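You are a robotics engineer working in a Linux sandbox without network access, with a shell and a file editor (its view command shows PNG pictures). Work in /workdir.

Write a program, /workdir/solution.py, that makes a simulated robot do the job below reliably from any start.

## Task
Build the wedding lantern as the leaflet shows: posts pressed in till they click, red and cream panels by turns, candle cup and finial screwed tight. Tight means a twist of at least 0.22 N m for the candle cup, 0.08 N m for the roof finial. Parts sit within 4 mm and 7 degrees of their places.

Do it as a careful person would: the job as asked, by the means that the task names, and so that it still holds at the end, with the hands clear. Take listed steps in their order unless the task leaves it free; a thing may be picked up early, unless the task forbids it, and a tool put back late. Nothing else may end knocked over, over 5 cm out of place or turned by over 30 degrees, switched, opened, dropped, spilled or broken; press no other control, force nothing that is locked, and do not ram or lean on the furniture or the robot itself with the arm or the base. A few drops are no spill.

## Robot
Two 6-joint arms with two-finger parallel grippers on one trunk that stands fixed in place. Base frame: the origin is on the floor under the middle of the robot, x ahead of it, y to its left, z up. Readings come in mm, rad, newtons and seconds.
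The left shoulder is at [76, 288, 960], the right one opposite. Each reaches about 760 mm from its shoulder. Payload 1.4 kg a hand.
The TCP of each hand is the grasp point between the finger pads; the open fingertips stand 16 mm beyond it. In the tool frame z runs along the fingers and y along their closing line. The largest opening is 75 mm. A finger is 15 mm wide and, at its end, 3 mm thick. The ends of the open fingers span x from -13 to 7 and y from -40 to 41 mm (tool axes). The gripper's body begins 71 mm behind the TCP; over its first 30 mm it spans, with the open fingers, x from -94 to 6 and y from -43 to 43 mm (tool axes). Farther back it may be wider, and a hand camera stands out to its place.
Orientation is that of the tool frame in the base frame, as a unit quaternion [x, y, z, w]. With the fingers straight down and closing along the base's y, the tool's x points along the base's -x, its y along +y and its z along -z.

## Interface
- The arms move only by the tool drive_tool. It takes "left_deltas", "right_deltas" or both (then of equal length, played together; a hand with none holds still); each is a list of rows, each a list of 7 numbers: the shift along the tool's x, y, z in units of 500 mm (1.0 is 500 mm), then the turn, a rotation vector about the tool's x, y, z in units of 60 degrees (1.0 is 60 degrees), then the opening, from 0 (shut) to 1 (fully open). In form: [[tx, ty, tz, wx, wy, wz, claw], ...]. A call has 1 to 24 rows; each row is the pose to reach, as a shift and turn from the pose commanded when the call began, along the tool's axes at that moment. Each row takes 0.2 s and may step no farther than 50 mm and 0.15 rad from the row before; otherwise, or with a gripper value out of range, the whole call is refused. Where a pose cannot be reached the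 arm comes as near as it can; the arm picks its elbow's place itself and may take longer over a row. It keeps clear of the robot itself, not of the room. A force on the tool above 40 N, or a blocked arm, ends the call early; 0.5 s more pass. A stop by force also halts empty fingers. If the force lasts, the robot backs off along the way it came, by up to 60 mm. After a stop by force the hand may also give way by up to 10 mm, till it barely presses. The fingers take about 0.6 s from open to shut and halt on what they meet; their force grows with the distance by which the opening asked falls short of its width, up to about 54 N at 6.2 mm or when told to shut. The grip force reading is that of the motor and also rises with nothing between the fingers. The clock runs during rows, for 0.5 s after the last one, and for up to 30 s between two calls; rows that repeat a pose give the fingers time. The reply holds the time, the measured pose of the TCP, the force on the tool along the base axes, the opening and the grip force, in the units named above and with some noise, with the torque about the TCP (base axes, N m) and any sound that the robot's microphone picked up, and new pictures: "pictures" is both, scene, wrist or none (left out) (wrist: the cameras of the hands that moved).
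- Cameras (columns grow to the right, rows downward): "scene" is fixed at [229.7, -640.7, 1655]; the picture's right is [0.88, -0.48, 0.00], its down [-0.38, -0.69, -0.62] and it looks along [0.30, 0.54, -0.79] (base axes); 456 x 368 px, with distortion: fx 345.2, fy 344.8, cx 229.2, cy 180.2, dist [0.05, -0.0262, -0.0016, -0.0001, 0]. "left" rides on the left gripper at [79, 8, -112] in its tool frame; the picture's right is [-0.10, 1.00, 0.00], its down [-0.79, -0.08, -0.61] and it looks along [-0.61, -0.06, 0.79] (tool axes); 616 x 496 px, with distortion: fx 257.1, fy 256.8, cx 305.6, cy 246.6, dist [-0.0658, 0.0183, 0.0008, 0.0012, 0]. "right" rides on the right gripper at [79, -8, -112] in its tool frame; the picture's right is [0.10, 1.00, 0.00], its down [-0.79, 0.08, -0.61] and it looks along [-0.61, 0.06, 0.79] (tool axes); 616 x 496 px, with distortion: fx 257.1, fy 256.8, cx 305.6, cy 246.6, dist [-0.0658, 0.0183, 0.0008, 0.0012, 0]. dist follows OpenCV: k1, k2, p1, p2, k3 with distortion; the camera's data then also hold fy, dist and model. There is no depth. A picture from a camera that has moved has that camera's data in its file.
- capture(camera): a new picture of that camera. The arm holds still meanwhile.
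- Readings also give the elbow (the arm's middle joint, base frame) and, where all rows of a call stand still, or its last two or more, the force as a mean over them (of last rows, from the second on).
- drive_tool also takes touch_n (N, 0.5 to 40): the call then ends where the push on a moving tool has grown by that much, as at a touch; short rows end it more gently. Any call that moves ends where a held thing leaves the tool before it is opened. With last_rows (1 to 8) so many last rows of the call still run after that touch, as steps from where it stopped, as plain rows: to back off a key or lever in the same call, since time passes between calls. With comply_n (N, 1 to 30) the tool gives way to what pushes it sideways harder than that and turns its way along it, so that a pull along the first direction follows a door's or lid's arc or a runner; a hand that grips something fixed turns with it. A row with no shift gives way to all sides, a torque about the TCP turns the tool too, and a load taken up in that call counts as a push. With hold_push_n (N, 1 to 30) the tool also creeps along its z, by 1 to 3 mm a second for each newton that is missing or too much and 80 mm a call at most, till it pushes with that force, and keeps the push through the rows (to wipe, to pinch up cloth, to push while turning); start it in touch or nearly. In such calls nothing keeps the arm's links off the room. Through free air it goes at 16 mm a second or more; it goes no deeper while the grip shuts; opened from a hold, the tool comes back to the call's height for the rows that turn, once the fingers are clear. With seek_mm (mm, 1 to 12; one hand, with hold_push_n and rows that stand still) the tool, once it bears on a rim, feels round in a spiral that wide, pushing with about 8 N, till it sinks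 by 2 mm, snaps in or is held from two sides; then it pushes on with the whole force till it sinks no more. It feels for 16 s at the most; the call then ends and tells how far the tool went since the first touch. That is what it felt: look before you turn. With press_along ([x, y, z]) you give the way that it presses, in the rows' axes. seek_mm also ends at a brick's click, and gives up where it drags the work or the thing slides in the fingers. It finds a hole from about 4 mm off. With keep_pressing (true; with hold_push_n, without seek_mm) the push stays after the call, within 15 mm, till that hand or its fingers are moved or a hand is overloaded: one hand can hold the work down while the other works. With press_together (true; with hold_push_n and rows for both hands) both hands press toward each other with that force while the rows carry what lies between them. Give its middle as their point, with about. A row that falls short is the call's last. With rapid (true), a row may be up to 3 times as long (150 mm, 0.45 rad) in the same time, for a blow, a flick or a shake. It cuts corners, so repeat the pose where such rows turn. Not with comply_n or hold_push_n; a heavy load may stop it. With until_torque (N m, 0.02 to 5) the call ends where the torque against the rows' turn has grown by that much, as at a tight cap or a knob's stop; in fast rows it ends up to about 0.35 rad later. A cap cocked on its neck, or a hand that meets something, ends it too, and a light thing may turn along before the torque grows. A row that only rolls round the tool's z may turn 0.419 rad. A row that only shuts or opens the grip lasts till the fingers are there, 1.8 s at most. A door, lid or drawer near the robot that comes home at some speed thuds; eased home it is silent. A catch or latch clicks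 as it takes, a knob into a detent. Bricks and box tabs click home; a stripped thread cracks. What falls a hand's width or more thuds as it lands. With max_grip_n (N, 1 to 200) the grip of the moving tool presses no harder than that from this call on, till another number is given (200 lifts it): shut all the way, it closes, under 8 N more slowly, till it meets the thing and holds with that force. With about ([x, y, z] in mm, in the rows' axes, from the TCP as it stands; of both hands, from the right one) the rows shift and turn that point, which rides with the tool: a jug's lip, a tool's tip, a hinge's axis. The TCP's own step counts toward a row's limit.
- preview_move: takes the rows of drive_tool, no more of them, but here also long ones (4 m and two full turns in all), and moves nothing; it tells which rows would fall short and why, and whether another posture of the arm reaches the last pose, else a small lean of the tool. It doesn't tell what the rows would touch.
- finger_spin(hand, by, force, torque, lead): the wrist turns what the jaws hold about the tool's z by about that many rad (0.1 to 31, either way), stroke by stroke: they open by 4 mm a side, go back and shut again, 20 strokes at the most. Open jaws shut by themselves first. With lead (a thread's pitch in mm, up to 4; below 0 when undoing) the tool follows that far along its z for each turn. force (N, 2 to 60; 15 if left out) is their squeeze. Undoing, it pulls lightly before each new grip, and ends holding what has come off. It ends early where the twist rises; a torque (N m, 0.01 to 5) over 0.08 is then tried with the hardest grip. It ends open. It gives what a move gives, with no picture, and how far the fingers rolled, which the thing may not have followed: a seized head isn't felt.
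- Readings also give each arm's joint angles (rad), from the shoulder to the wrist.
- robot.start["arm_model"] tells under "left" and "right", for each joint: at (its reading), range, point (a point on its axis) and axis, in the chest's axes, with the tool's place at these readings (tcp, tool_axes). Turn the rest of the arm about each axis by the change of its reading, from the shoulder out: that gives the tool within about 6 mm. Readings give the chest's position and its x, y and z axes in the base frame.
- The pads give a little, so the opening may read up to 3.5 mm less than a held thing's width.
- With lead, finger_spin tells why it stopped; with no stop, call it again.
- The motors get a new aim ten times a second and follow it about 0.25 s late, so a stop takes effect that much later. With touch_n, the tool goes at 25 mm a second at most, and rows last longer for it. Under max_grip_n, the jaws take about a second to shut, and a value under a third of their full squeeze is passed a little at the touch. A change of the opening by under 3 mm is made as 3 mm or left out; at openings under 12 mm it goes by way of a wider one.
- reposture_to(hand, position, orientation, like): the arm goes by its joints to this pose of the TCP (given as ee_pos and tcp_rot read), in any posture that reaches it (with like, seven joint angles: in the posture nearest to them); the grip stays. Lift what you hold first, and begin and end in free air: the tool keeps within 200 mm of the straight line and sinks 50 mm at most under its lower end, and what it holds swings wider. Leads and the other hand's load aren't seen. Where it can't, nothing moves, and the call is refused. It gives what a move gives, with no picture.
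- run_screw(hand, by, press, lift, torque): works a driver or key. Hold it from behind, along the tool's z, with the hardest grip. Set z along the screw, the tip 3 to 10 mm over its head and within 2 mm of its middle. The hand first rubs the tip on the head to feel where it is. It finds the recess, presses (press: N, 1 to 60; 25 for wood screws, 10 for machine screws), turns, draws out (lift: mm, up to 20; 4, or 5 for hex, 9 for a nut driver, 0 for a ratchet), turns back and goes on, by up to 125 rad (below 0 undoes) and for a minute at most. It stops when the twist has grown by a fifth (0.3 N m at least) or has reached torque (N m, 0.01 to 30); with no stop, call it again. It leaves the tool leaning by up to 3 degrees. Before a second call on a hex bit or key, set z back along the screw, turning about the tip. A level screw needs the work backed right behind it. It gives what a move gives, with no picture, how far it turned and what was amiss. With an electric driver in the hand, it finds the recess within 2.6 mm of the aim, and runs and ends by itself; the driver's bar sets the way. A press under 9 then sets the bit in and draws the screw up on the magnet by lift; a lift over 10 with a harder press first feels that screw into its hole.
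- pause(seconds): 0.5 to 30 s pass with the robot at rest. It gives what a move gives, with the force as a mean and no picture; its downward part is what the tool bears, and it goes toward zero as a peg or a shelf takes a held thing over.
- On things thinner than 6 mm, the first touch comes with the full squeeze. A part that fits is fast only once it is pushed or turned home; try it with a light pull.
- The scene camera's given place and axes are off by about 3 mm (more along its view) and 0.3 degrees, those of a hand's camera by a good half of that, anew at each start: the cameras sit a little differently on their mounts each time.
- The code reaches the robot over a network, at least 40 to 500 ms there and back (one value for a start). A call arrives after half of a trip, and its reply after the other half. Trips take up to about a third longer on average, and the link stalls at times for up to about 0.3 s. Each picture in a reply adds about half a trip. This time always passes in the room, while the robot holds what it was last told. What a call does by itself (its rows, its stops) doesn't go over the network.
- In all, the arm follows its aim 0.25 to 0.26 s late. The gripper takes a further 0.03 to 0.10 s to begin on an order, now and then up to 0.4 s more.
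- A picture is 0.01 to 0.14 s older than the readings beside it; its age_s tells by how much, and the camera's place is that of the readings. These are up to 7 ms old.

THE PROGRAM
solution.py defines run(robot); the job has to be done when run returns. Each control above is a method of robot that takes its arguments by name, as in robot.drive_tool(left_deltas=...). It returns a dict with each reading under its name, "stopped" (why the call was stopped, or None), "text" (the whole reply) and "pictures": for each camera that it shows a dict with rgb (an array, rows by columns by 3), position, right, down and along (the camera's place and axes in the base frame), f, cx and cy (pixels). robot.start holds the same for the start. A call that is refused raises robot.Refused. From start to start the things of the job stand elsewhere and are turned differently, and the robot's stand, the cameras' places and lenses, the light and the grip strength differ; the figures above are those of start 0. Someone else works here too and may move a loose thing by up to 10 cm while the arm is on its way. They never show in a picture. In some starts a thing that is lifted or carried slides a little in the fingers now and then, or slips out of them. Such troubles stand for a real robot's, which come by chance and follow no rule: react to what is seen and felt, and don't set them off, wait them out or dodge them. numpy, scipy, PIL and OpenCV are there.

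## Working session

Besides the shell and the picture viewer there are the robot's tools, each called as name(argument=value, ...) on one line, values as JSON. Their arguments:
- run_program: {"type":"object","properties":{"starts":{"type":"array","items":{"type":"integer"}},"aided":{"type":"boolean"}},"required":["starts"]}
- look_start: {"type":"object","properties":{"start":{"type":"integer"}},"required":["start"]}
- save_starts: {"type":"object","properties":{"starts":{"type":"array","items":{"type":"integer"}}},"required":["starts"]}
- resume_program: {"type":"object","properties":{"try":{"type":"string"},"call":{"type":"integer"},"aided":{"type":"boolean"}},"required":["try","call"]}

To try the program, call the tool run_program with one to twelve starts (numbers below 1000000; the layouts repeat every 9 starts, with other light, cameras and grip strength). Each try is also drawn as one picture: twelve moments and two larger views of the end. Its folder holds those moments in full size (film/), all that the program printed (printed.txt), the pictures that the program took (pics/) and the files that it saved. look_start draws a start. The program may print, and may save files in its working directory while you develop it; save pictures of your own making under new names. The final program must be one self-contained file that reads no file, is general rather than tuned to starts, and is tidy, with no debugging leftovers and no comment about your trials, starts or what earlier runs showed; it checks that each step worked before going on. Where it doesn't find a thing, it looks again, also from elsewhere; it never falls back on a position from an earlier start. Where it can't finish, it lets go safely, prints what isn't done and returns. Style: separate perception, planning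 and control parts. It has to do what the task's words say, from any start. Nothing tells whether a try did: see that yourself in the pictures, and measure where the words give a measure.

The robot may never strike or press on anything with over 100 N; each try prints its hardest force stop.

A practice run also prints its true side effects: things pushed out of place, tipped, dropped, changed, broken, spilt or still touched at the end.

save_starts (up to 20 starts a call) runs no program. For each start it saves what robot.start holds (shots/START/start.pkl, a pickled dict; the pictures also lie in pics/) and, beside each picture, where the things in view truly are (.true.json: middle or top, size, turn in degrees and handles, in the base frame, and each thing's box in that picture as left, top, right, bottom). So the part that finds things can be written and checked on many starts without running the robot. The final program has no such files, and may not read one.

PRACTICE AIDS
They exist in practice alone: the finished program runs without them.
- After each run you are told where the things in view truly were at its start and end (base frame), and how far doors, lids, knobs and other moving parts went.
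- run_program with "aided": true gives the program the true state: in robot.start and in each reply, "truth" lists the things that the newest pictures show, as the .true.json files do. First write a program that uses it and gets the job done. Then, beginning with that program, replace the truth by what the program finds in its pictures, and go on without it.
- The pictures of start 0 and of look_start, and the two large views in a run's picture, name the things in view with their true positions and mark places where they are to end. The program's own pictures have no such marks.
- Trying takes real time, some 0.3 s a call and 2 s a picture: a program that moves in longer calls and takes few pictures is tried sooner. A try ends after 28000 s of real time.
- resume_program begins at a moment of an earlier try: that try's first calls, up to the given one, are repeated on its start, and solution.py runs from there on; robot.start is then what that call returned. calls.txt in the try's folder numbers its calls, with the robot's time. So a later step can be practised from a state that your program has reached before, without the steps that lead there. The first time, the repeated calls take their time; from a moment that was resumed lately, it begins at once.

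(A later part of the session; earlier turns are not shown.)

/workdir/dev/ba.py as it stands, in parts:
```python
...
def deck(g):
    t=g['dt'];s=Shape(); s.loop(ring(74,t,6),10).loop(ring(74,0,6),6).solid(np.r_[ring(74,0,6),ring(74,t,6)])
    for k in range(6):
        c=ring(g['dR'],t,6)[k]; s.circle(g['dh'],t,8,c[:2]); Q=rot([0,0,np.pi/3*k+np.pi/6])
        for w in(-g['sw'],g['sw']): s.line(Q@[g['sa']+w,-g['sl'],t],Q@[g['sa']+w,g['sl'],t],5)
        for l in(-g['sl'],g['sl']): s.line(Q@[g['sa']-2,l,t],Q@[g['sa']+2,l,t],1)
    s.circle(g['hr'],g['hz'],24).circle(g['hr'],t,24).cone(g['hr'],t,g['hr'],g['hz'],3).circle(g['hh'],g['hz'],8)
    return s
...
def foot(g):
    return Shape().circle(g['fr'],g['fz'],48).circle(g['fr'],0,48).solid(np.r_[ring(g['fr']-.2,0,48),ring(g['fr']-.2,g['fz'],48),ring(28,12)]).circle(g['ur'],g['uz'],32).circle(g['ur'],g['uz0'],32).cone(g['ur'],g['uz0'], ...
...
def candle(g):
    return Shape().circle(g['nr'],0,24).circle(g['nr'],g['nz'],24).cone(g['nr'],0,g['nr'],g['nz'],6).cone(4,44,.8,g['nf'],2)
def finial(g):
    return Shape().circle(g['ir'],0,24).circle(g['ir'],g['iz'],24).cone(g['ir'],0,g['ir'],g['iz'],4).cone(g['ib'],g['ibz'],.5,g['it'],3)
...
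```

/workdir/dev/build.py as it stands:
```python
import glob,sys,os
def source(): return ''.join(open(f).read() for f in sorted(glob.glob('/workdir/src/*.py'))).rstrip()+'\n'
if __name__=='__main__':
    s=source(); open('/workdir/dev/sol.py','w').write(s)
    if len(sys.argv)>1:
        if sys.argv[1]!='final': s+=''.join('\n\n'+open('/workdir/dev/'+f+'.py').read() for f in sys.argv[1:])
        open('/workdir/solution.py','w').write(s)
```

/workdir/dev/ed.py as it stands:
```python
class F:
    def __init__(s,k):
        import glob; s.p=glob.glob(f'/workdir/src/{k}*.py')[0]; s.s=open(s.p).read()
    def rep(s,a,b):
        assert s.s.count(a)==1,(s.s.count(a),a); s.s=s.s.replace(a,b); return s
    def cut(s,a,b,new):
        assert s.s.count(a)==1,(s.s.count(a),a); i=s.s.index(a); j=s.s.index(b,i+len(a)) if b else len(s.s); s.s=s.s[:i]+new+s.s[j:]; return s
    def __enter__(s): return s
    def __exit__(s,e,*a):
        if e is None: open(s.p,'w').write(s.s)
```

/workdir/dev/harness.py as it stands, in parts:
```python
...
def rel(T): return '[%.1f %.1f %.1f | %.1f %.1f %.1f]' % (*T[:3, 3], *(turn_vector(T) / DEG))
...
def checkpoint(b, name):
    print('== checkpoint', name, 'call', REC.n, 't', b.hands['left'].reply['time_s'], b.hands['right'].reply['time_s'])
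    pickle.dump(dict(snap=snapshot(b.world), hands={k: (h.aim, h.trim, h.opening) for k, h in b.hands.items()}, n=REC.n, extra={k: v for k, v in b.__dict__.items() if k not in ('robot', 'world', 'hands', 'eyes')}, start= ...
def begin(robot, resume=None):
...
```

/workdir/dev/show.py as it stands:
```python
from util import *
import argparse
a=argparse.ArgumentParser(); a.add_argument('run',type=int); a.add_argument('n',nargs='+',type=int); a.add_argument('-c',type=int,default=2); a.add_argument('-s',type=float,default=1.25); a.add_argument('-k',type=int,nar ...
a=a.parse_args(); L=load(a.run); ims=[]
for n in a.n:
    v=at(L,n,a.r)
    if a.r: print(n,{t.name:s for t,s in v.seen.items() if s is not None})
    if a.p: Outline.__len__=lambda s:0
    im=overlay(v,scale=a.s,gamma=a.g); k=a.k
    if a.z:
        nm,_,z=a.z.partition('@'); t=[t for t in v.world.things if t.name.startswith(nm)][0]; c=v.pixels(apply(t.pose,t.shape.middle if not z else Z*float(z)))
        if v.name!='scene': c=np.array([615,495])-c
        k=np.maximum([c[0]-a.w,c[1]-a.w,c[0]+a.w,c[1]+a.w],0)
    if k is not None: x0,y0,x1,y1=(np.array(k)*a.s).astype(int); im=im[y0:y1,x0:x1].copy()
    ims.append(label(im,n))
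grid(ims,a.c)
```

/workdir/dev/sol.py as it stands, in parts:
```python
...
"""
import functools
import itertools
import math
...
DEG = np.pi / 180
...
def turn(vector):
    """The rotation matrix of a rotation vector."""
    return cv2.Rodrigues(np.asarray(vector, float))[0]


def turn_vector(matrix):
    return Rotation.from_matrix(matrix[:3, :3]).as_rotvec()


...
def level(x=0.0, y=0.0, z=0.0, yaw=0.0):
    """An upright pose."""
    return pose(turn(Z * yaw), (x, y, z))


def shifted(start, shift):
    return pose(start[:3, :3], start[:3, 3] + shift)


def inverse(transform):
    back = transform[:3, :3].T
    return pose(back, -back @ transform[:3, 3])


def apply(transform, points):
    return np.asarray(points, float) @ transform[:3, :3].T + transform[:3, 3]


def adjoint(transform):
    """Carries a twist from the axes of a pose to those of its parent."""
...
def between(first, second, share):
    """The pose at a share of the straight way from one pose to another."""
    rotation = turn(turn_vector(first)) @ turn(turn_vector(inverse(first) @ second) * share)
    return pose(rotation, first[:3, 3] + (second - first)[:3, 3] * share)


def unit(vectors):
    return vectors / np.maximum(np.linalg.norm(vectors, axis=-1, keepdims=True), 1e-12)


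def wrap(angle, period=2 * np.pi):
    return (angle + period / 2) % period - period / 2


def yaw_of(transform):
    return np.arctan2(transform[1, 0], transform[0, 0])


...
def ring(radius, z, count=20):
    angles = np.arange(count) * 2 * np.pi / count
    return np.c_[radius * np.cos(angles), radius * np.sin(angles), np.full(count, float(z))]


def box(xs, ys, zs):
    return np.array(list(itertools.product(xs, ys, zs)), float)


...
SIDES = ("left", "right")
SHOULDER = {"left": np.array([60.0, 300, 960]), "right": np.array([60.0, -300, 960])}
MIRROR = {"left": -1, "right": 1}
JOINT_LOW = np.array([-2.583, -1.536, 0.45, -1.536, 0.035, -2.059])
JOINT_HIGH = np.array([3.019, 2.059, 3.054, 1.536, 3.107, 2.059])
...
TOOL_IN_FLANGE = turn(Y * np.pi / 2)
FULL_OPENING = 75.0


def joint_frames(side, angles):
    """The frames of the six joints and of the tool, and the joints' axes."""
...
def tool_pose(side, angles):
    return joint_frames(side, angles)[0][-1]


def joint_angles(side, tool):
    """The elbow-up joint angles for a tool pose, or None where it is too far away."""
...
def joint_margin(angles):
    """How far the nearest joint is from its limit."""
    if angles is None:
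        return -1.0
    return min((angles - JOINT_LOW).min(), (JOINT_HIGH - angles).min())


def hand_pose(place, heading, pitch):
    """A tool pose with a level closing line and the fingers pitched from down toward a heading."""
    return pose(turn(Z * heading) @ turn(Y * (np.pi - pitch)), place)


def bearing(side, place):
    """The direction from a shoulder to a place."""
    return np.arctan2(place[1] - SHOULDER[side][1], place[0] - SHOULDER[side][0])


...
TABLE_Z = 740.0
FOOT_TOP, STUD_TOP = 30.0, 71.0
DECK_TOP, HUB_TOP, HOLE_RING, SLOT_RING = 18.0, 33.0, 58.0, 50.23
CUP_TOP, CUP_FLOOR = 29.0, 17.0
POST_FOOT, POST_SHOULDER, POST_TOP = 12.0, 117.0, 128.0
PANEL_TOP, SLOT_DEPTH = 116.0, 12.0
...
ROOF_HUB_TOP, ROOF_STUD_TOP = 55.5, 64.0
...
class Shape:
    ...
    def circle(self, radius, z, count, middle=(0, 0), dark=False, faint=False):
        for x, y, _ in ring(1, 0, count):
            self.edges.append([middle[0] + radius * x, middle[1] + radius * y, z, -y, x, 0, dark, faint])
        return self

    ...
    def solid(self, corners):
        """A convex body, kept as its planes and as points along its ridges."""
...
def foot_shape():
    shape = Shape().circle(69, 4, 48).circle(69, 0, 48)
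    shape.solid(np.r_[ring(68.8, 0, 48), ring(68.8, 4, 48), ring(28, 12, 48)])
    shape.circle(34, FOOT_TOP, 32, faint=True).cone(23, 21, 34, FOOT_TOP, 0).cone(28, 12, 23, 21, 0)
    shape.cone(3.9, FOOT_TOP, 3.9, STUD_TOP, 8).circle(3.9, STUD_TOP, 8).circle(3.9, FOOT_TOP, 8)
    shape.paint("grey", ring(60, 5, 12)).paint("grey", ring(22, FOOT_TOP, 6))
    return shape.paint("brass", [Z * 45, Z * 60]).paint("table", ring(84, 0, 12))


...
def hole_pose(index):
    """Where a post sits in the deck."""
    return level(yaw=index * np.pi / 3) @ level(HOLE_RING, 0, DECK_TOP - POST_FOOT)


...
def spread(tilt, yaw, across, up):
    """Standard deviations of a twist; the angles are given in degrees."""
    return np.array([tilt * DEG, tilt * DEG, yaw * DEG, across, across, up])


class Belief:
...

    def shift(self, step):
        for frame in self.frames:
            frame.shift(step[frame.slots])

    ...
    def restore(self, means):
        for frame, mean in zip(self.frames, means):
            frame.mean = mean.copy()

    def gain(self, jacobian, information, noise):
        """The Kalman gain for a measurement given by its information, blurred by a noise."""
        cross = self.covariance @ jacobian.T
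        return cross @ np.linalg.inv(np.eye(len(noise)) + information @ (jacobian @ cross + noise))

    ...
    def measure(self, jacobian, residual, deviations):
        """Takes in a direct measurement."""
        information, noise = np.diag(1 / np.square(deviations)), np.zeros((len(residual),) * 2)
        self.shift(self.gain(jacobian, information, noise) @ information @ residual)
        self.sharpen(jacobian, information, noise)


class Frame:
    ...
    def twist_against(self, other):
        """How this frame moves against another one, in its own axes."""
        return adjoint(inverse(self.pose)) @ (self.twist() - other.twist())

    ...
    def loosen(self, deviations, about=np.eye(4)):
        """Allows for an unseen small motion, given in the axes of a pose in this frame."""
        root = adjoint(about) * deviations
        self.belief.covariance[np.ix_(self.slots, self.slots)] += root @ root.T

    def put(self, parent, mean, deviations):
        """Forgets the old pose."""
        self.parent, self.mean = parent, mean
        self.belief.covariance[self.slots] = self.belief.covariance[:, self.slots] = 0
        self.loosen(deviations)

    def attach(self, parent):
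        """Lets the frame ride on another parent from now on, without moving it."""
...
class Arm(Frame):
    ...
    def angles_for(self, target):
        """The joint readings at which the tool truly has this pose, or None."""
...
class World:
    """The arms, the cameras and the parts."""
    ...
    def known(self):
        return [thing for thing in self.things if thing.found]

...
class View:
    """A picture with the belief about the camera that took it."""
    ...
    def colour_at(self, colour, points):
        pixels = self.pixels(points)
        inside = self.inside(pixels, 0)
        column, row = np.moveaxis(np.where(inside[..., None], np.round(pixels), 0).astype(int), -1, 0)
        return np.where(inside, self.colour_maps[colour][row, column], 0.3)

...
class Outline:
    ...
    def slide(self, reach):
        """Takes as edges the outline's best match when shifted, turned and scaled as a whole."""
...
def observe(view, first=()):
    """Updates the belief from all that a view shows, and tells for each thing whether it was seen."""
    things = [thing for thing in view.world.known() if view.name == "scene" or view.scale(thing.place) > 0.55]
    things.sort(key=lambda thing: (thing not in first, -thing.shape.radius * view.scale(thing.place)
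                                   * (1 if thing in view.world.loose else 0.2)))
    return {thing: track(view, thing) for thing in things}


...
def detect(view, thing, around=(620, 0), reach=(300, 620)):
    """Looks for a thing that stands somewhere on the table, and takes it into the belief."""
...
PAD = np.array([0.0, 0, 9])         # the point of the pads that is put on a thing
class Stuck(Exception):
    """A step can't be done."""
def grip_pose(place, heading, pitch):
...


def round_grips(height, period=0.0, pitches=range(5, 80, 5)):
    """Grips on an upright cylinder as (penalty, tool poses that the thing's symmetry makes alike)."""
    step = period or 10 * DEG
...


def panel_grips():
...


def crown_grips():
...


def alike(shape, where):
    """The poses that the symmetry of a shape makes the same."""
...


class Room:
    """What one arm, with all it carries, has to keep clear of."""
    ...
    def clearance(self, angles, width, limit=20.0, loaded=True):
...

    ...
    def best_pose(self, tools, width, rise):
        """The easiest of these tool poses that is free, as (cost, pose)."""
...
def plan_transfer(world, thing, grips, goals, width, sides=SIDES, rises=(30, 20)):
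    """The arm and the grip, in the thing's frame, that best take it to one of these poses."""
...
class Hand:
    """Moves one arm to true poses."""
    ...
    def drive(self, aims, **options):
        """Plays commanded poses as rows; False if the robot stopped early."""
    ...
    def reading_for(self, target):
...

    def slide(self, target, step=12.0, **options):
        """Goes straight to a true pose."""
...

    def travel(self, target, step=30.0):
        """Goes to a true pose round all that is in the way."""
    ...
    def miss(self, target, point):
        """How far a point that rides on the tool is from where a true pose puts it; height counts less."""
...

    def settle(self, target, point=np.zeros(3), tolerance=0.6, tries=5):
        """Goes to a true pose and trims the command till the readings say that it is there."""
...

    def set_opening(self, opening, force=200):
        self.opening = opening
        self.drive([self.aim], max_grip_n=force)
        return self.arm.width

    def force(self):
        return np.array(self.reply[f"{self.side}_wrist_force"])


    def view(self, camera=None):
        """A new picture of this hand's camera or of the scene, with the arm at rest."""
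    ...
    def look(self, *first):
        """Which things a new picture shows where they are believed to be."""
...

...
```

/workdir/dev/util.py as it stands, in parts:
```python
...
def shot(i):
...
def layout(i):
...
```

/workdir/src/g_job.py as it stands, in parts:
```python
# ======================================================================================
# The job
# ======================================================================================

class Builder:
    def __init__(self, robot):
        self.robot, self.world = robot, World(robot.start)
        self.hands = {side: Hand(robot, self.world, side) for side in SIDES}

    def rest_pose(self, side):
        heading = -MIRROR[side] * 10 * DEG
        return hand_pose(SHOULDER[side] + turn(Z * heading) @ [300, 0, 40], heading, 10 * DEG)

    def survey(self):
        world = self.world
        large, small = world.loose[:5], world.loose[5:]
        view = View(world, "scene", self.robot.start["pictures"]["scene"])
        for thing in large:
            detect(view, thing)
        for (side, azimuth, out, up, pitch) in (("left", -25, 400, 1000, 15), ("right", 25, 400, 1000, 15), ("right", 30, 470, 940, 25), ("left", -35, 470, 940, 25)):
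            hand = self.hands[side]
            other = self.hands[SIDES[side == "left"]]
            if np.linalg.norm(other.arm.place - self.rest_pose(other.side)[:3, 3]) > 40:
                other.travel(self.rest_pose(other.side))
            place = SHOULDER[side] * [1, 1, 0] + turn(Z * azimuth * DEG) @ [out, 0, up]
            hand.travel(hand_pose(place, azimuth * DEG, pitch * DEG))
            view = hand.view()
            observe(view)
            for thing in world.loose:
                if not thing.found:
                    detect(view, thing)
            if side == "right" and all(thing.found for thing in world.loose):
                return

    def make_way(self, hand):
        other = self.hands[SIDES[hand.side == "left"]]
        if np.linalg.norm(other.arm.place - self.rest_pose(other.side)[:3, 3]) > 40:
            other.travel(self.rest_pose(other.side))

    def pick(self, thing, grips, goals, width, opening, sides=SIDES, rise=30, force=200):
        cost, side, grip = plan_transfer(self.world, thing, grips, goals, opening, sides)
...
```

View /workdir/view/a.png

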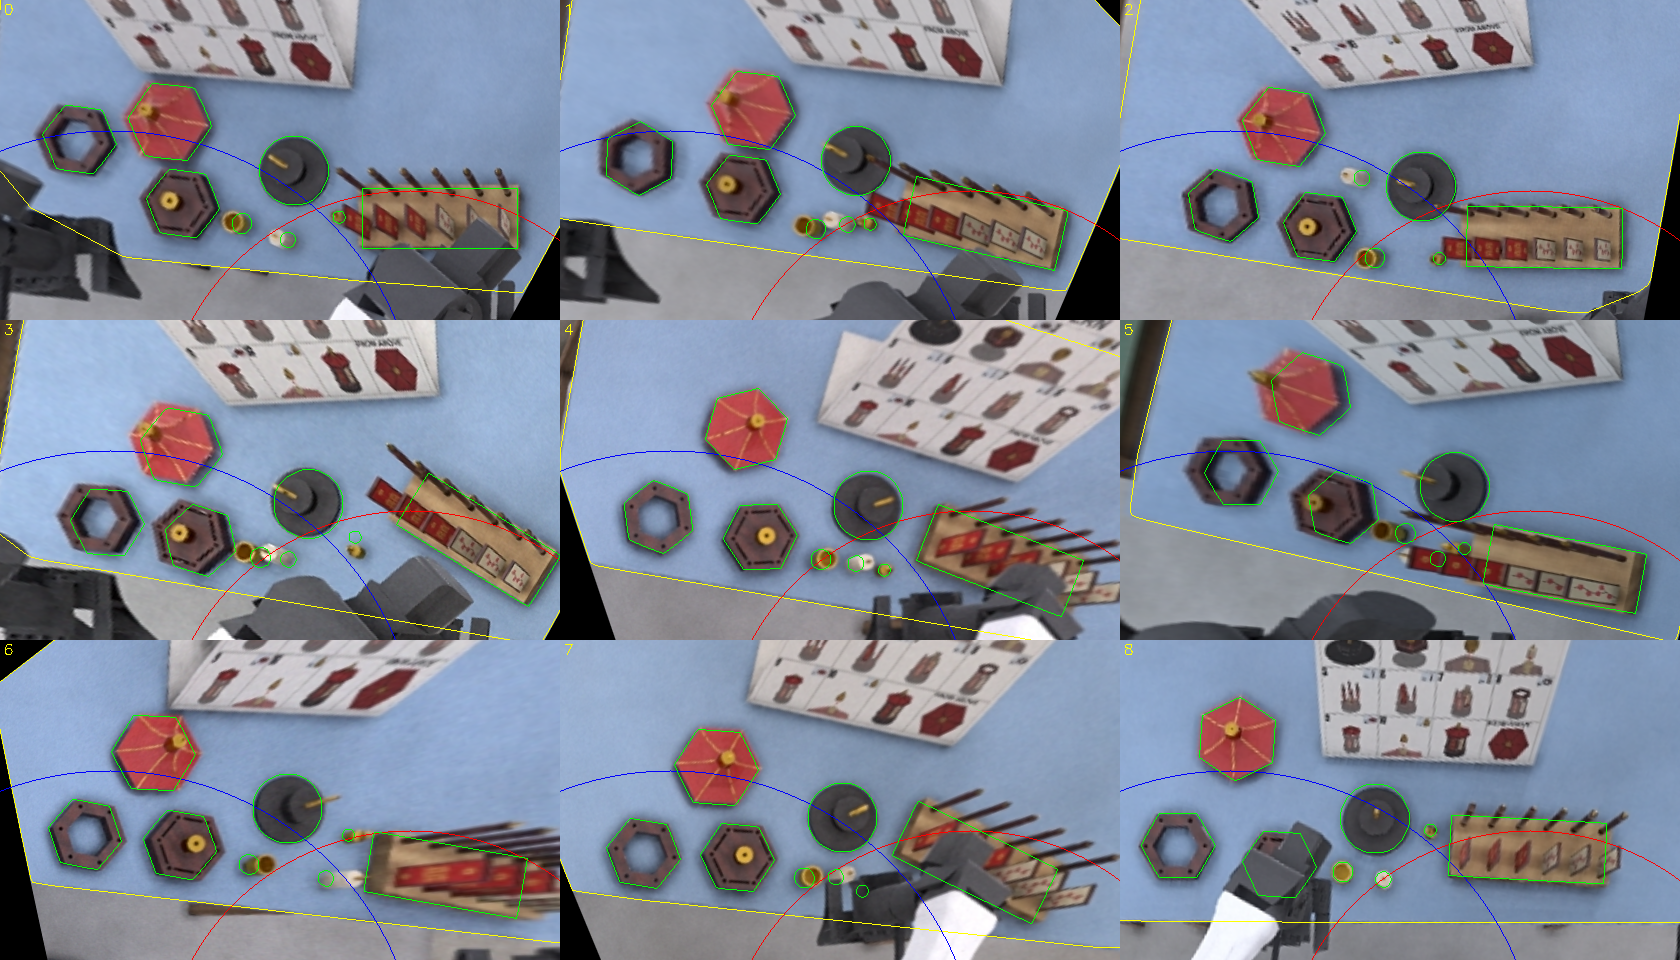

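```bash
cd /workdir/dev && cp -r ../src ../src_bak1 && cat > t.py <<'E'
from ed import F
with F('a') as f:
    f.rep('import functools\n','import contextlib\nimport dataclasses\nimport functools\n')
    f.rep('FULL_OPENING = 75.0\n','FULL_OPENING = 75.0\nSTIFFNESS = np.array([250, 250, 250, 10, 10, 10.0])     # of the joints, N m per rad\n')
    f.rep('''def hand_pose(''','''def pushing(side, tool, force, point):
    """The command that makes the soft joints push with a force at a point while the tool stays put."""
    angles = joint_angles(side, tool)
    if angles is None:
        return tool
    frames, axes = joint_frames(side, angles)
    torques = (np.cross(point - frames[:6, :3, 3], force) * axes).sum(1) / 1000
    return tool_pose(side, np.clip(angles + torques / STIFFNESS, JOINT_LOW, JOINT_HIGH))


def hand_pose(''')
with F('b') as f:
    f.rep('''circle(69, 4, 48).circle(69, 0, 48)
    shape.solid(np.r_[ring(68.8, 0, 48), ring(68.8, 4, 48), ring(28, 12, 48)])''','''circle(68, 4, 48).circle(68, 0, 48)
    shape.solid(np.r_[ring(67.8, 0, 48), ring(67.8, 4, 48), ring(28, 12, 48)])''')
with F('c') as f:
    f.rep('''    def gain(self, jacobian''','''    @contextlib.contextmanager
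    def on_trial(self):
        """Whatever is learnt inside this block is forgotten after it."""
        means, covariance = self.means(), self.covariance.copy()
        yield
        self.restore(means)
        self.covariance = covariance

    def gain(self, jacobian''')
    f.rep('''    def shift(self, step):
        self.mean = self.mean + step
''','''    def allow_for_contact(self):
        """An arm that bears on something bends more than its motors tell."""
        slots = self.slots[self.DRIFT]
        self.belief.covariance[slots, slots] += (3 * self.DRIFT_SIZE) ** 2

    def shift(self, step):
        self.mean = self.mean + step
''')
with F('d') as f:
    f.s=f.s.rstrip()+'''


class Table:
    """The table top as the scene camera shows it."""

    def __init__(self, view):
        xs, ys = np.arange(250, 1000, 5), np.arange(-700, 700, 5)
        places = box(xs, ys, [TABLE_Z])
        bare = (view.colour_at("table", places) > 0.5).reshape(len(xs), len(ys)).astype(np.uint8)
        _, labels, stats, _ = cv2.connectedComponentsWithStats(cv2.morphologyEx(bare, cv2.MORPH_OPEN, np.ones((3, 3))))
        self.edges = ConvexHull(places[(labels == 1 + stats[1:, cv2.CC_STAT_AREA].argmax()).ravel(), :2]).equations
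        self.places = places[self.margin(places) > 20]

    def margin(self, places):
        """How far places lie inside the table's edge."""
        return -(places[..., :2] @ self.edges[:, :2].T + self.edges[:, 2]).max(-1)


'''
with F('e') as f:
    f.s=f.s.rstrip()+'''


def plan_stroke(world, side, thing, height, width):
    """The longest clockwise row of grips round a screwed part, in the room, as (heading, pitch) pairs."""
    room, best = Room(world, side, [thing], with_other_arm=False), (0, [])
    place = thing.place + Z * height
    for pitch in np.arange(10, 65, 5) * DEG:
        run = []
        for heading in bearing(side, place) + np.arange(60, -61, -5) * DEG:
            angles = room.arm.angles_for(grip_pose(place, heading, pitch))
            run = run + [(heading, pitch)] if joint_margin(angles) > 0.12 and room.clearance(angles, width, 8.0) > 4 else []
            best = max(best, (len(run) - pitch / (8 * DEG), run))
    if len(best[1]) < 4:
        raise Stuck(f"there is no room to turn the {thing.name}")
    return best[1]


def gaps(places, things):
    """How far places on the table are from the nearest of these things, as seen from above."""
    result = np.full(len(places), 500.0)
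    for thing in things:
        edges = ConvexHull(apply(thing.pose, thing.shape.cloud)[:, :2]).equations
        result = np.minimum(result, (places[:, :2] @ edges[:, :2].T + edges[:, 2]).max(1))
    return result


def reach(side, places):
    return np.linalg.norm((places - SHOULDER[side])[..., :2], axis=-1)


def lack(amount, wanted):
    return np.maximum(wanted - amount, 0) ** 2


def plan_site(world, table):
    """Where the lantern has to stand for the right hand to reach all its slots, and the left its top."""
    places = table.places
    costs = (lack(485, reach("right", places)) * 0 + lack(-reach("right", places), -485) / 100
             + lack(-reach("left", places), -590) / 1500 + lack(table.margin(places), 85) / 100
             + lack(gaps(places, [world.rack]), 125) / 300 + np.linalg.norm(places - world.foot.place, axis=1) / 150)
    return places[costs.argmin()]


def corner_yaw(site):
    """The deck's turn at which a corner points at the right shoulder."""
    return bearing("right", site)


def distance_from_way(places, start, end):
    along = np.clip((places - start) @ (end - start) / max(math.dist(start, end) ** 2, 1), 0, 1)
    return np.linalg.norm(places - start - np.multiply.outer(along, end - start), axis=-1)


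def plan_spots(world, table, thing, side, site):
    """Free places on the table, the best first, where a thing can wait for an arm."""
    places, size = table.places, thing.shape.radius
    others = [other for other in world.known() if other is not thing and other.parent is None]
    costs = (reach(side, places) / 100 + lack(table.margin(places), size + 45) / 60
             + lack(gaps(places, others), size + 60) / 200 + lack(np.linalg.norm(places - site, axis=1), size + 160) / 400
             + lack(distance_from_way(places, world.foot.place, site), size + 100) / 20)
    spots = []
    while len(spots) < 4:
        spots.append(places[costs.argmin()])
        costs[np.linalg.norm(places - spots[-1], axis=1) < 40] = np.inf
    return spots


'''
    f.rep('lack(485, reach("right", places)) * 0 + ','')
with F('f') as f:
    f.rep('''    def set_opening(''','''    def press(self, force, point, rows=6):
        """Pushes down at a point of the room, with a force that grows and is taken back."""
        rest = self.aim
        loads = [pushing(self.side, rest, -Z * force * share, point) for share in np.linspace(0, 1, rows + 1)[1:]]
        self.drive(loads + loads[-1:] * 2)
        self.pressed = self.reply
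        self.drive(loads[-2::-2] + [rest])

    def twist(self):
        """The torque about the upright with which the hand turns something clockwise."""
        lag = turn_vector(self.arm.reading @ inverse(self.aim))[2]
        return (0.8 * STIFFNESS[5] * lag + self.reply[f"{self.side}_moment"][2]) / 2

    def set_opening(''')
    f.rep('''_wrist_force"])


''','''_wrist_force"])

''')
open('/workdir/src/g_job.py','w').write('''# ======================================================================================
# The job
# ======================================================================================

@dataclasses.dataclass
class Handling:
    """How a part is held and put in."""

    grips: list
    width: float                # of the part between the pads
    depth: float                # how far over its seat it first meets the lantern
    lift: float = 20.0          # how far it is raised straight out of where it waits
    slack: float = 0.6          # how near it has to be lined up
    push: float = 4.0
    squeeze: float = 200.0
    spare: float = 16.0         # how much wider than the part the fingers open
    outside: float = 0.0        # how far outside its seat it is brought first

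    @property
    def opening(self):
        return self.width + self.spare


DECK = Handling(round_grips(DECK_TOP + 11, np.pi / 3), 32.4, STUD_TOP - FOOT_TOP, slack=1.0, spare=20)
CUP = Handling(round_grips(21), 40, 8, slack=0.8, push=2)
CANDLE = Handling(round_grips(31), 31, CUP_TOP - CUP_FLOOR, push=2, squeeze=20)
POST = Handling(round_grips(100), 12.2, POST_FOOT, lift=22, slack=0.8, push=27, spare=18)
PANEL = Handling(panel_grips(), 5, SLOT_DEPTH, lift=30, slack=0.5, spare=16, outside=18)
CROWN = Handling(crown_grips(), 24.2, POST_TOP - POST_SHOULDER, slack=0.8)
ROOF = Handling(round_grips(48, np.pi / 3, range(5, 90, 5)), 26, 9, slack=0.8, spare=20)
FINIAL = Handling(round_grips(9), 24, ROOF_STUD_TOP - ROOF_HUB_TOP, push=2)


class Builder:
    def __init__(self, robot):
        self.robot, self.world = robot, World(robot.start)
        self.hands = {side: Hand(robot, self.world, side) for side in SIDES}
        self.table = self.site = None

    # Finding things

    def rest_pose(self, side):
        heading = -MIRROR[side] * 10 * DEG
        return hand_pose(SHOULDER[side] + turn(Z * heading) @ [300, 0, 40], heading, 10 * DEG)

    def survey(self):
        world = self.world
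        large, small = world.loose[:5], world.loose[5:]
        view = View(world, "scene", self.robot.start["pictures"]["scene"])
        for thing in large:
            detect(view, thing)
        for (side, azimuth, out, up, pitch) in (("left", -25, 400, 1000, 15), ("right", 25, 400, 1000, 15), ("right", 30, 470, 940, 25), ("left", -35, 470, 940, 25)):
            hand = self.hands[side]
            self.make_way(hand)
            place = SHOULDER[side] * [1, 1, 0] + turn(Z * azimuth * DEG) @ [out, 0, up]
            hand.travel(hand_pose(place, azimuth * DEG, pitch * DEG))
            view = hand.view()
            observe(view)
            for thing in world.loose:
                if not thing.found:
                    detect(view, thing)
            if side == "right" and all(thing.found for thing in world.loose):
                break
        self.table = Table(View(world, "scene", self.robot.start["pictures"]["scene"]))
        self.site = plan_site(world, self.table)

    # Moving things

    def make_way(self, hand):
        other = self.hands[SIDES[hand.side == "left"]]
        if np.linalg.norm(other.arm.place - self.rest_pose(other.side)[:3, 3]) > 40:
            other.travel(self.rest_pose(other.side))

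    def reach_for(self, hand, thing, grip, how):
        """Brings the open fingers round a thing."""
        self.make_way(hand)
        hand.opening = how.opening
        hand.travel(shifted(thing.pose @ grip, Z * 30))
        thing.loosen(spread(0, 0.5 * bool(thing.shape.period), 1.0, 0))
        if not hand.look(thing)[thing]:
            raise Stuck(f"the {thing.name} is gone")
        hand.slide(thing.pose @ grip, 8)
        hand.look(thing)
        hand.settle(thing.pose @ grip, tolerance=0.8, tries=3)

    def pick(self, thing, how, goals, sides=SIDES):
        cost, side, grip = plan_transfer(self.world, thing, how.grips, goals, how.opening, sides)
        if side is None:
            raise Stuck(f"no grip reaches the {thing.name}")
        hand = self.hands[side]
        self.reach_for(hand, thing, grip, how)
        hand.set_opening(0, how.squeeze)
        self.take_hold(hand, thing, grip)
        hand.slide(shifted(hand.arm.pose, Z * how.lift), 6)
        return hand

    def take_hold(self, hand, thing, grip):
        """Lets the thing ride on the hand, centred between the pads."""
        thing.attach(hand.arm)
        thing.loosen(np.array([1.0 * DEG, 1.0 * DEG, 1.0 * DEG, 0.5, 1.5, 0.3]), grip)
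        tool = inverse(thing.mean @ grip)
        link = (adjoint(inverse(grip)) @ thing.twist_against(hand.arm))[[0, 2, 4]]
        self.world.belief.measure(link, np.r_[turn_vector(tool), tool[:3, 3]][[0, 2, 4]], np.array([0.3 * DEG, 0.5 * DEG, 0.3]))

    def allow_for_slip(self, thing, size=1.0):
        thing.loosen(size * np.array([0.1 * DEG, 1.0 * DEG, 0.1 * DEG, 0.5, 0.05, 0.5]), inverse(thing.mean) @ level(*PAD))

    def tool_for(self, thing, goal):
        """The tool pose that brings the held thing to a pose, or to one just like it, nearest to now."""
        yaw = yaw_of(inverse(goal) @ thing.pose)
        yaw -= wrap(yaw, thing.shape.period) if thing.shape.period else 0
        return goal @ level(yaw=yaw) @ inverse(thing.mean)

    def carry(self, hand, thing, how, seat):
        """Brings the held thing over its seat."""
        rise = how.depth + 12
        room = Room(self.world, hand.side, [thing])
        tools = [goal @ inverse(thing.mean) for goal in alike(thing.shape, seat)]
        tool = room.best_pose(tools, how.opening, rise)[1]
        if tool is None:
            raise Stuck(f"the place of the {thing.name} is out of reach")
        hand.travel(shifted(tool, Z * rise + seat[:3, 0] * how.outside), 22)

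    def line_up(self, hand, thing, base, target, slack):
        """Holds a thing at a pose in the base's frame, by picture after picture."""
        for _ in range(7):
            self.allow_for_slip(thing, 0.5)
            hand.look(base, thing)
            tool = self.tool_for(thing, base.pose @ target)
            print("     miss %.2f" % hand.miss(tool, thing.mean[:3, 3]), rel(inverse(base.pose @ target) @ thing.pose))
            if hand.miss(tool, thing.mean[:3, 3]) < slack:
                break
            hand.settle(tool, thing.mean[:3, 3], slack * 0.8, 3)

    def offset_in_contact(self, hand, thing, base, seat):
        """The pose of a held thing against its seat while it may bear on something."""
        with self.world.belief.on_trial():
            hand.arm.allow_for_contact()
            self.allow_for_slip(thing, 2)
            hand.look(base, thing)
            offset = inverse(base.pose @ seat) @ thing.pose
        print("     offset", rel(offset), hand.force())
        return offset

    def insert(self, hand, thing, how, base, seat):
        hover = seat @ level(z=how.depth + 4)
        self.line_up(hand, thing, base, hover, how.slack)
        hand.slide(self.tool_for(thing, base.pose @ seat @ level(z=-2)), 2.5)
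        self.offset_in_contact(hand, thing, base, seat)
        hand.press(how.push, thing.place)
        return self.offset_in_contact(hand, thing, base, seat)

    def release(self, hand, thing, how, base, where):
        thing.put(base, where, spread(0.7, 1.0 * bool(thing.shape.period), 0.7, 0.7))
        hand.set_opening(how.opening)
        hand.slide(shifted(hand.arm.pose, Z * 25), 8)
        hand.look(base, thing)

    def install(self, thing, how, base, seat, sides=SIDES):
        hand = self.pick(thing, how, alike(thing.shape, base.pose @ seat), sides)
        self.carry(hand, thing, how, base.pose @ seat)
        offset = self.insert(hand, thing, how, base, seat)
        self.release(hand, thing, how, base, seat @ level(0, 0, offset[2, 3], yaw_of(offset)))
        print("     placed", rel(inverse(seat) @ thing.mean))

    def set_aside(self, thing, how, side):
        for spot in plan_spots(self.world, self.table, thing, side, self.site):
            goals = alike(thing.shape, level(*spot))
            if plan_transfer(self.world, thing, how.grips, goals, how.opening)[1]:
                break
        hand = self.pick(thing, how, goals)
        self.carry(hand, thing, how, level(*spot))
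        self.allow_for_slip(thing)
        hand.look(thing)
        hand.settle(self.tool_for(thing, level(*spot) @ level(z=6)), thing.mean[:3, 3], 1.5)
        hand.slide(self.tool_for(thing, level(*spot) @ level(z=-3)), 3)
        thing.put(None, level(*thing.place[:2], TABLE_Z, yaw_of(thing.pose)), spread(0.1, 2, 2, 0.2))
        hand.set_opening(how.opening)
        hand.slide(shifted(hand.arm.pose, Z * 35), 8)
        hand.look(thing)

    def draw_near(self):
        """Slides the lantern by its cup to its site."""
        world = self.world
        goal = level(*self.site, yaw_of(world.deck.pose) + wrap(corner_yaw(self.site) - yaw_of(world.deck.pose), np.pi / 3))
        move = goal @ inverse(level(*world.foot.place, yaw_of(world.deck.pose)))
        _, side, grip = plan_transfer(world, world.cup, CUP.grips, [move @ world.cup.pose], CUP.opening, ["right"])
        hand = self.hands[side]
        self.reach_for(hand, world.cup, grip, CUP)
        hand.set_opening(0)
        start, in_hand = hand.arm.pose, inverse(hand.arm.pose) @ world.foot.pose
        way = unit(self.site - world.foot.place)
        count = int(math.dist(self.site, world.foot.place) / 6) + 2
        readings = [hand.reading_for(between(start, move @ start, share)) for share in np.linspace(0, 1, count)]
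        for index in range(0, count, 4):
            hand.drive([pushing(side, reading, 6 * way + 6 * Z, reading[:3, 3]) for reading in readings[index:index + 4]])
            print("   drag", (hand.arm.reading - readings[min(index + 3, count - 1)])[:3, 3], hand.force(), (hand.arm.angles - joint_angles(side, readings[min(index + 3, count - 1)])) / DEG)
            hand.view()
        hand.drive([between(hand.aim, readings[-1], share) for share in (0.5, 1)])
        end = hand.arm.pose @ in_hand
        world.foot.put(None, level(*end[:2, 3], TABLE_Z, yaw_of(end)), spread(0.1, 3, 5, 0.3))
        hand.set_opening(CUP.opening)
        hand.trim = np.eye(4)
        hand.slide(shifted(hand.arm.pose, Z * 30), 8)
        hand.look(world.deck)
''')
E
python3 t.py && python3 build.py && cat > t.py <<'E'
from util import *
for i in range(9):
    s,tr=shot(i); w=layout(i); T=Table(View(World(s),'scene',s['pictures']['scene'])); site=plan_site(w,T)
    w.deck.put(w.foot,level(0,0,30),np.zeros(6)); w.cup.put(w.deck,level(0,0,33),np.zeros(6)); w.candle.put(w.cup,level(0,0,17),np.zeros(6))
    print(i,site,'r %.0f l %.0f edge %.0f rack %.0f drag %.0f'%(reach('right',site),reach('left',site),T.margin(site),gaps(site[None],[w.rack])[0],math.dist(site,w.foot.place)),'fin way %.0f site %.0f'%(distance_from_way(w.finial.place,w.foot.place,site),math.dist(site,w.finial.place)),[p[:2].tolist() for p in plan_spots(w,T,w.finial,'right',site)])
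E
python3 t.py
```

```text
0 [490. -75. 740.] r 485 l 571 edge 99 rack 130 drag 109 fin way 84 site 85 [[475.0, 105.0], [645.0, -300.0], [645.0, -340.0], [645.0, -260.0]]
1 [495. -65. 740.] r 494 l 568 edge 77 rack 105 drag 123 fin way 35 site 35 [[615.0, -430.0], [605.0, -470.0], [625.0, -385.0], [595.0, -510.0]]
2 [475. -50. 740.] r 484 l 543 edge 106 rack 125 drag 97 fin way 86 site 86 [[605.0, -320.0], [605.0, -280.0], [605.0, -360.0], [610.0, -240.0]]
3 [500. -95. 740.] r 485 l 591 edge 129 rack 135 drag 72 fin way 95 site 95 [[395.0, -340.0], [405.0, -300.0], [410.0, -260.0], [450.0, -260.0]]
4 [490. -75. 740.] r 485 l 571 edge 128 rack 122 drag 82 fin way 74 site 74 [[345.0, -570.0], [345.0, -610.0], [380.0, -590.0], [420.0, -600.0]]
5 [500. -95. 740.] r 485 l 591 edge 88 rack 126 drag 119 fin way 74 site 76 [[580.0, -395.0], [570.0, -445.0], [590.0, -345.0], [560.0, -490.0]]
6 [495. -85. 740.] r 485 l 581 edge 102 rack 131 drag 112 fin way 103 site 107 [[400.0, -590.0], [610.0, -385.0], [600.0, -440.0], [620.0, -330.0]]
7 [455. -15. 740.] r 487 l 505 edge 73 rack 105 drag 133 fin way 72 site 72 [[395.0, -525.0], [390.0, -565.0], [430.0, -545.0], [450.0, -580.0]]
8 [460. -20. 740.] r 488 l 512 edge 85 rack 117 drag 127 fin way 102 site 129 [[440.0, -530.0], [480.0, -530.0], [520.0, -530.0], [560.0, -535.0]]
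```

```bash
cd /workdir/dev && cat > t2.py <<'E'
from ed import F
with F('e') as f:
    f.cut('    others = [other for other in world.known() if other is not thing','    spots = []','''    others = [other for other in world.known() if other is not thing and other.parent is None]
    costs = (reach(side, places) / 100 + np.linalg.norm(places - thing.place, axis=1) / 300
             + lack(table.margin(places), size + 45) / 60 + lack(gaps(places, others), size + 50) / 200
             + lack(gaps(places, [world.rack]), size + 110) / 1000
             + lack(np.linalg.norm(places - site, axis=1), size + 150) / 400
             + lack(distance_from_way(places, world.foot.place, site), size + 100) / 20)
''')
    f.rep('len(spots) < 4','len(spots) < 8')
E
python3 t2.py; python3 build.py; python3 t.py | cut -c1-150; cat > x.py <<'E'
def tr(h, *names): return [(t['name'], t['centre'], t['yaw']) for t in h.reply.get('truth', []) if any(n in t['name'] for n in names)]
def script(robot):
    b = begin(robot, (11, 'tight')); w = b.world; h = b.hands['right']
    b.table = Table(View(World(START), "scene", START["pictures"]["scene"])); b.site = plan_site(w, b.table); print(b.site)
    h.slide(shifted(h.arm.pose, Z * 30), 8)
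    print('CANDLE'); b.install(w.candle, CANDLE, w.cup, level(z=CUP_FLOOR)); print(tr(h, 'candle'))
    checkpoint(b, 'candle')
    print('ASIDE'); b.set_aside(w.finial, FINIAL, 'right')
    checkpoint(b, 'aside')
    print('DRAG'); b.draw_near(); print(tr(h, 'deck'), rel(w.deck.pose))
    checkpoint(b, 'near')
    order = sorted(range(6), key=lambda i: -reach('right', (w.deck.pose @ hole_pose(i))[:3, 3]))
    print('POST'); b.install(w.posts[0], POST, w.deck, hole_pose(order[0]), ['right']); print(h.pressed['text']); print(tr(h, 'post'))
    checkpoint(b, 'post')
E
python3 build.py harness x
```

```text
0 [490. -75. 740.] r 485 l 571 edge 99 rack 130 drag 109 fin way 84 site 85 [[475.0, 95.0], [515.0, 95.0], [690.0, -225.0], [480.0, 135.0], [690.0, -2
1 [495. -65. 740.] r 494 l 568 edge 77 rack 105 drag 123 fin way 35 site 35 [[510.0, 105.0], [550.0, 95.0], [515.0, 145.0], [685.0, -325.0], [695.0, -
2 [475. -50. 740.] r 484 l 543 edge 106 rack 125 drag 97 fin way 86 site 86 [[465.0, 120.0], [650.0, -230.0], [650.0, -270.0], [655.0, -190.0], [650.0
3 [500. -95. 740.] r 485 l 591 edge 129 rack 135 drag 72 fin way 95 site 95 [[410.0, -240.0], [405.0, -280.0], [395.0, -320.0], [465.0, 70.0], [660.0,
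4 [490. -75. 740.] r 485 l 571 edge 128 rack 122 drag 82 fin way 74 site 74 [[340.0, -605.0], [455.0, 90.0], [380.0, -615.0], [495.0, 95.0], [465.0, 1
5 [500. -95. 740.] r 485 l 591 edge 88 rack 126 drag 119 fin way 74 site 76 [[640.0, -315.0], [635.0, -355.0], [625.0, -395.0], [660.0, -280.0], [515.
6 [495. -85. 740.] r 485 l 581 edge 102 rack 131 drag 112 fin way 103 site 107 [[480.0, 85.0], [670.0, -300.0], [675.0, -260.0], [665.0, -340.0], [685
7 [455. -15. 740.] r 487 l 505 edge 73 rack 105 drag 133 fin way 72 site 72 [[390.0, -570.0], [430.0, -580.0], [465.0, 155.0], [505.0, 145.0], [550.0,
8 [460. -20. 740.] r 488 l 512 edge 85 rack 117 drag 127 fin way 102 site 129 [[445.0, 150.0], [485.0, 145.0], [525.0, 135.0], [710.0, -215.0], [710.0
```

resume_program(try="011_start0", call=258, aided=true)

```text
start 0: the program ran to its end; ended at 417 s after 43 calls; force stops 0; side effects: none; picture: runs/012_start0/film.png
truly, at the start (base frame, mm): lantern deck middle [533.0, 154.0, 756.0], turned -98.0 degrees; battery candle middle [460.0, -56.0, 768.0], turned -119.0 degrees; wedding panel middle [477.0, -225.0, 803.0], turned -90.0 degrees; blossom panel middle [476.0, -387.0, 803.0], turned -90.0 degrees; wedding panel middle [477.0, -279.0, 803.0], turned -90.0 degrees; blossom panel middle [476.0, -441.0, 803.0], turned -90.0 degrees; wedding panel middle [476.0, -333.0, 803.0], turned -90.0 degrees; blossom panel middle [475.0, -495.0, 803.0], turned -90.0 degrees; lantern crown middle [661.0, 361.0, 748.0], turned -98.0 degrees; lantern roof middle [696.0, 180.0, 772.0], turned -96.0 degrees; candle cup middle [493.0, 36.0, 754.0], turned -108.0 degrees; lantern post middle [548.0, -226.0, 818.0], turned -90.0 degrees; lantern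 post middle [548.0, -280.0, 818.0], turned -90.0 degrees; lantern post middle [547.0, -334.0, 818.0], turned -90.0 degrees; lantern post middle [547.0, -388.0, 818.0], turned -90.0 degrees; lantern post middle [547.0, -442.0, 818.0], turned -90.0 degrees
truly, at the end (base frame, mm): lantern deck middle [600.0, -67.0, 786.0], turned -93.0 degrees; battery candle middle [599.0, -67.0, 846.0], turned -125.0 degrees; wedding panel middle [477.0, -225.0, 803.0], turned -90.0 degrees; blossom panel middle [476.0, -387.0, 803.0], turned -90.0 degrees; wedding panel middle [477.0, -279.0, 803.0], turned -90.0 degrees; blossom panel middle [476.0, -441.0, 803.0], turned -90.0 degrees; wedding panel middle [476.0, -333.0, 803.0], turned -90.0 degrees; blossom panel middle [475.0, -495.0, 803.0], turned -90.0 degrees; lantern crown middle [661.0, 361.0, 748.0], turned -98.0 degrees; lantern roof middle [696.0, 180.0, 772.0], turned -96.0 degrees; candle cup middle [600.0, -67.0, 817.0], turned -108.0 degrees; lantern post middle [548.0, -226.0, 818.0], turned -90.0 degrees; lantern post middle [548.0, -280.0, 818.0], turned -90.0 degrees; lantern post middle [547.0, -334.0, 818.0], turned -90.0 degrees; lantern post middle [547.0, -388.0, 818.0], turned -90.0 degrees; lantern post middle [547.0, -442.0, 818.0], turned -90.0 degrees
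t'] 0.2s
     miss 2.61 [1.6 -2.0 0.6 | -0.2 -0.1 -19.6]
  look #277 right candle cup True n70 a0.87 d[-0.7  0.6  0. ] candle True n40 a0.85 d[ 0.1  0.1 -0.2] seen 4 missed ['foot'] 0.2s
     miss 1.14 [0.9 -0.8 0.3 | -0.1 0.1 -19.5]
  look #281 right candle cup True n70 a0.87 d[-1.   0.5 -0.1] candle True n40 a0.88 d[ 0.1  0.1 -0.1] seen 4 missed ['foot'] 0.2s
     miss 0.89 [0.7 -0.5 0.8 | -0.1 -0.0 -19.5]
  look #285 right candle cup True n70 a0.88 d[-0.7  0.3 -0.5] candle True n40 a0.88 d[ 0.1  0.1 -0.1] seen 4 missed ['foot'] 0.2s
     miss 0.83 [0.2 -0.7 1.2 | -0.1 0.0 -19.6]
  look #287 right candle cup True n69 a0.91 d[-0.2  0.3  0.1] candle True n40 a0.88 d[ 0.1  0.  -0.1] seen 4 missed ['foot'] 0.2s
     miss 0.80 [-0.0 -0.8 -0.3 | -0.1 0.1 -19.6]
  look #290 right candle cup True n69 a0.90 d[-0.4  0.6  0.1] candle True n40 a0.85 d[0. 0. 0.] seen 5 missed [] 0.3s
     miss 0.96 [-0.4 -0.8 -1.0 | -0.2 -0.0 -19.6]
  look #295 right candle cup True n74 a0.91 d[-0.9  0.7  0.2] candle True n24 a0.67 d[-2.  -0.9 -0.3] seen 5 missed [] 0.2s
     offset [4.0 1.1 -0.4 | 0.2 1.3 -19.4] [ 8.6  3.9 -0.3]
  look #298 right candle cup True n74 a0.93 d[-1.2  0.2 -0.2] candle True n24 a0.67 d[-2.1 -0.9 -0.3] seen 5 missed [] 0.2s
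     offset [3.9 1.1 -0.2 | 0.0 1.6 -19.5] [5.  3.4 1.2]
  look #301 right candle cup True n68 a0.90 d[-1.3  1.4 -0.1] candle True n34 a0.85 d[-2.3  1.2 -1.9] seen 4 missed [] 0.2s
     placed [-1.0 0.0 -1.9 | 0.4 -0.3 -19.5]
[('battery candle', [599.0, -67.0, 846.0], -125.0), ('candle cup', [600.0, -67.0, 817.0], -108.0)]
== checkpoint candle call 301 t 0.0 417.4
Traceback (most recent call last):
  File "solution.py", line 1664, in run
    try: script(robot)
         ~~~~~~^^^^^^^
  File "solution.py", line 1675, in script
    checkpoint(b, 'candle')
    ~~~~~~~~~~^^^^^^^^^^^^^
  File "solution.py", line 1649, in checkpoint
    pickle.dump(dict(snap=snapshot(b.world), hands={k: (h.aim, h.trim, h.opening) for k, h in b.hands.items()}, n=REC.n, extra={k: v for k, v in b.__dict__.items() if k not in ('robot', 'world', 'hands', 'eyes')}, start=START), open('cp_%s.pkl' % name, 'wb'))
    ~~~~~~~~~~~^^^^^^^^^^^^^^^^^^^^^^^^^^^^^^^^^^^^^^^^^^^^^^^^^^^^^^^^^^^^^^^^^^^^^^^^^^^^^^^^^^^^^^^^^^^^^^^^^^^^^^^^^^^^^^^^^^^^^^^^^^^^^^^^^^^^^^^^^^^^^^^^^^^^^^^^^^^^^^^^^^^^^^^^^^^^^^^^^^^^^^^^^^^^^^^^^^^^^^^^^^^^^^^^^^^^^^^^^^^^^^^^^^^^^^^^^^^^^^^^^^^^
_pickle.PicklingError: Can't pickle <class '<run_path>.Table'>: import of module '<run_path>' failed
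```

```bash
cd /workdir && head -n 12 runs/012_start0/printed.txt | cut -c1-250; cd dev; python3 show.py 12 290 295 301 -c 3 -s 3 -z candle@20 -w 85
```

```text
[490. -75. 740.]
CANDLE
  look #261 right candle True n52 a0.79 d[ 1.7  2.9 -0.8] seen 5 missed [] 0.2s
  look #263 right candle True n51 a0.67 d[-0.7 -0.1 -0.8] seen 4 missed [] 0.2s
  look #270 right candle cup True n72 a0.85 d[-0.9  0.7  0.4] candle True n40 a0.85 d[ 0.2  0.4 -0. ] seen 4 missed ['foot'] 0.2s
     miss 2.36 [-1.1 0.5 6.7 | -0.3 0.5 -19.6]
  look #273 right candle cup True n71 a0.81 d[-2.1  1.6 -1.1] candle True n40 a0.88 d[ 0.2  0.1 -0.2] seen 4 missed ['foot'] 0.2s
     miss 2.61 [1.6 -2.0 0.6 | -0.2 -0.1 -19.6]
  look #277 right candle cup True n70 a0.87 d[-0.7  0.6  0. ] candle True n40 a0.85 d[ 0.1  0.1 -0.2] seen 4 missed ['foot'] 0.2s
     miss 1.14 [0.9 -0.8 0.3 | -0.1 0.1 -19.5]
  look #281 right candle cup True n70 a0.87 d[-1.   0.5 -0.1] candle True n40 a0.88 d[ 0.1  0.1 -0.1] seen 4 missed ['foot'] 0.2s
     miss 0.89 [0.7 -0.5 0.8 | -0.1 -0.0 -19.5]
```

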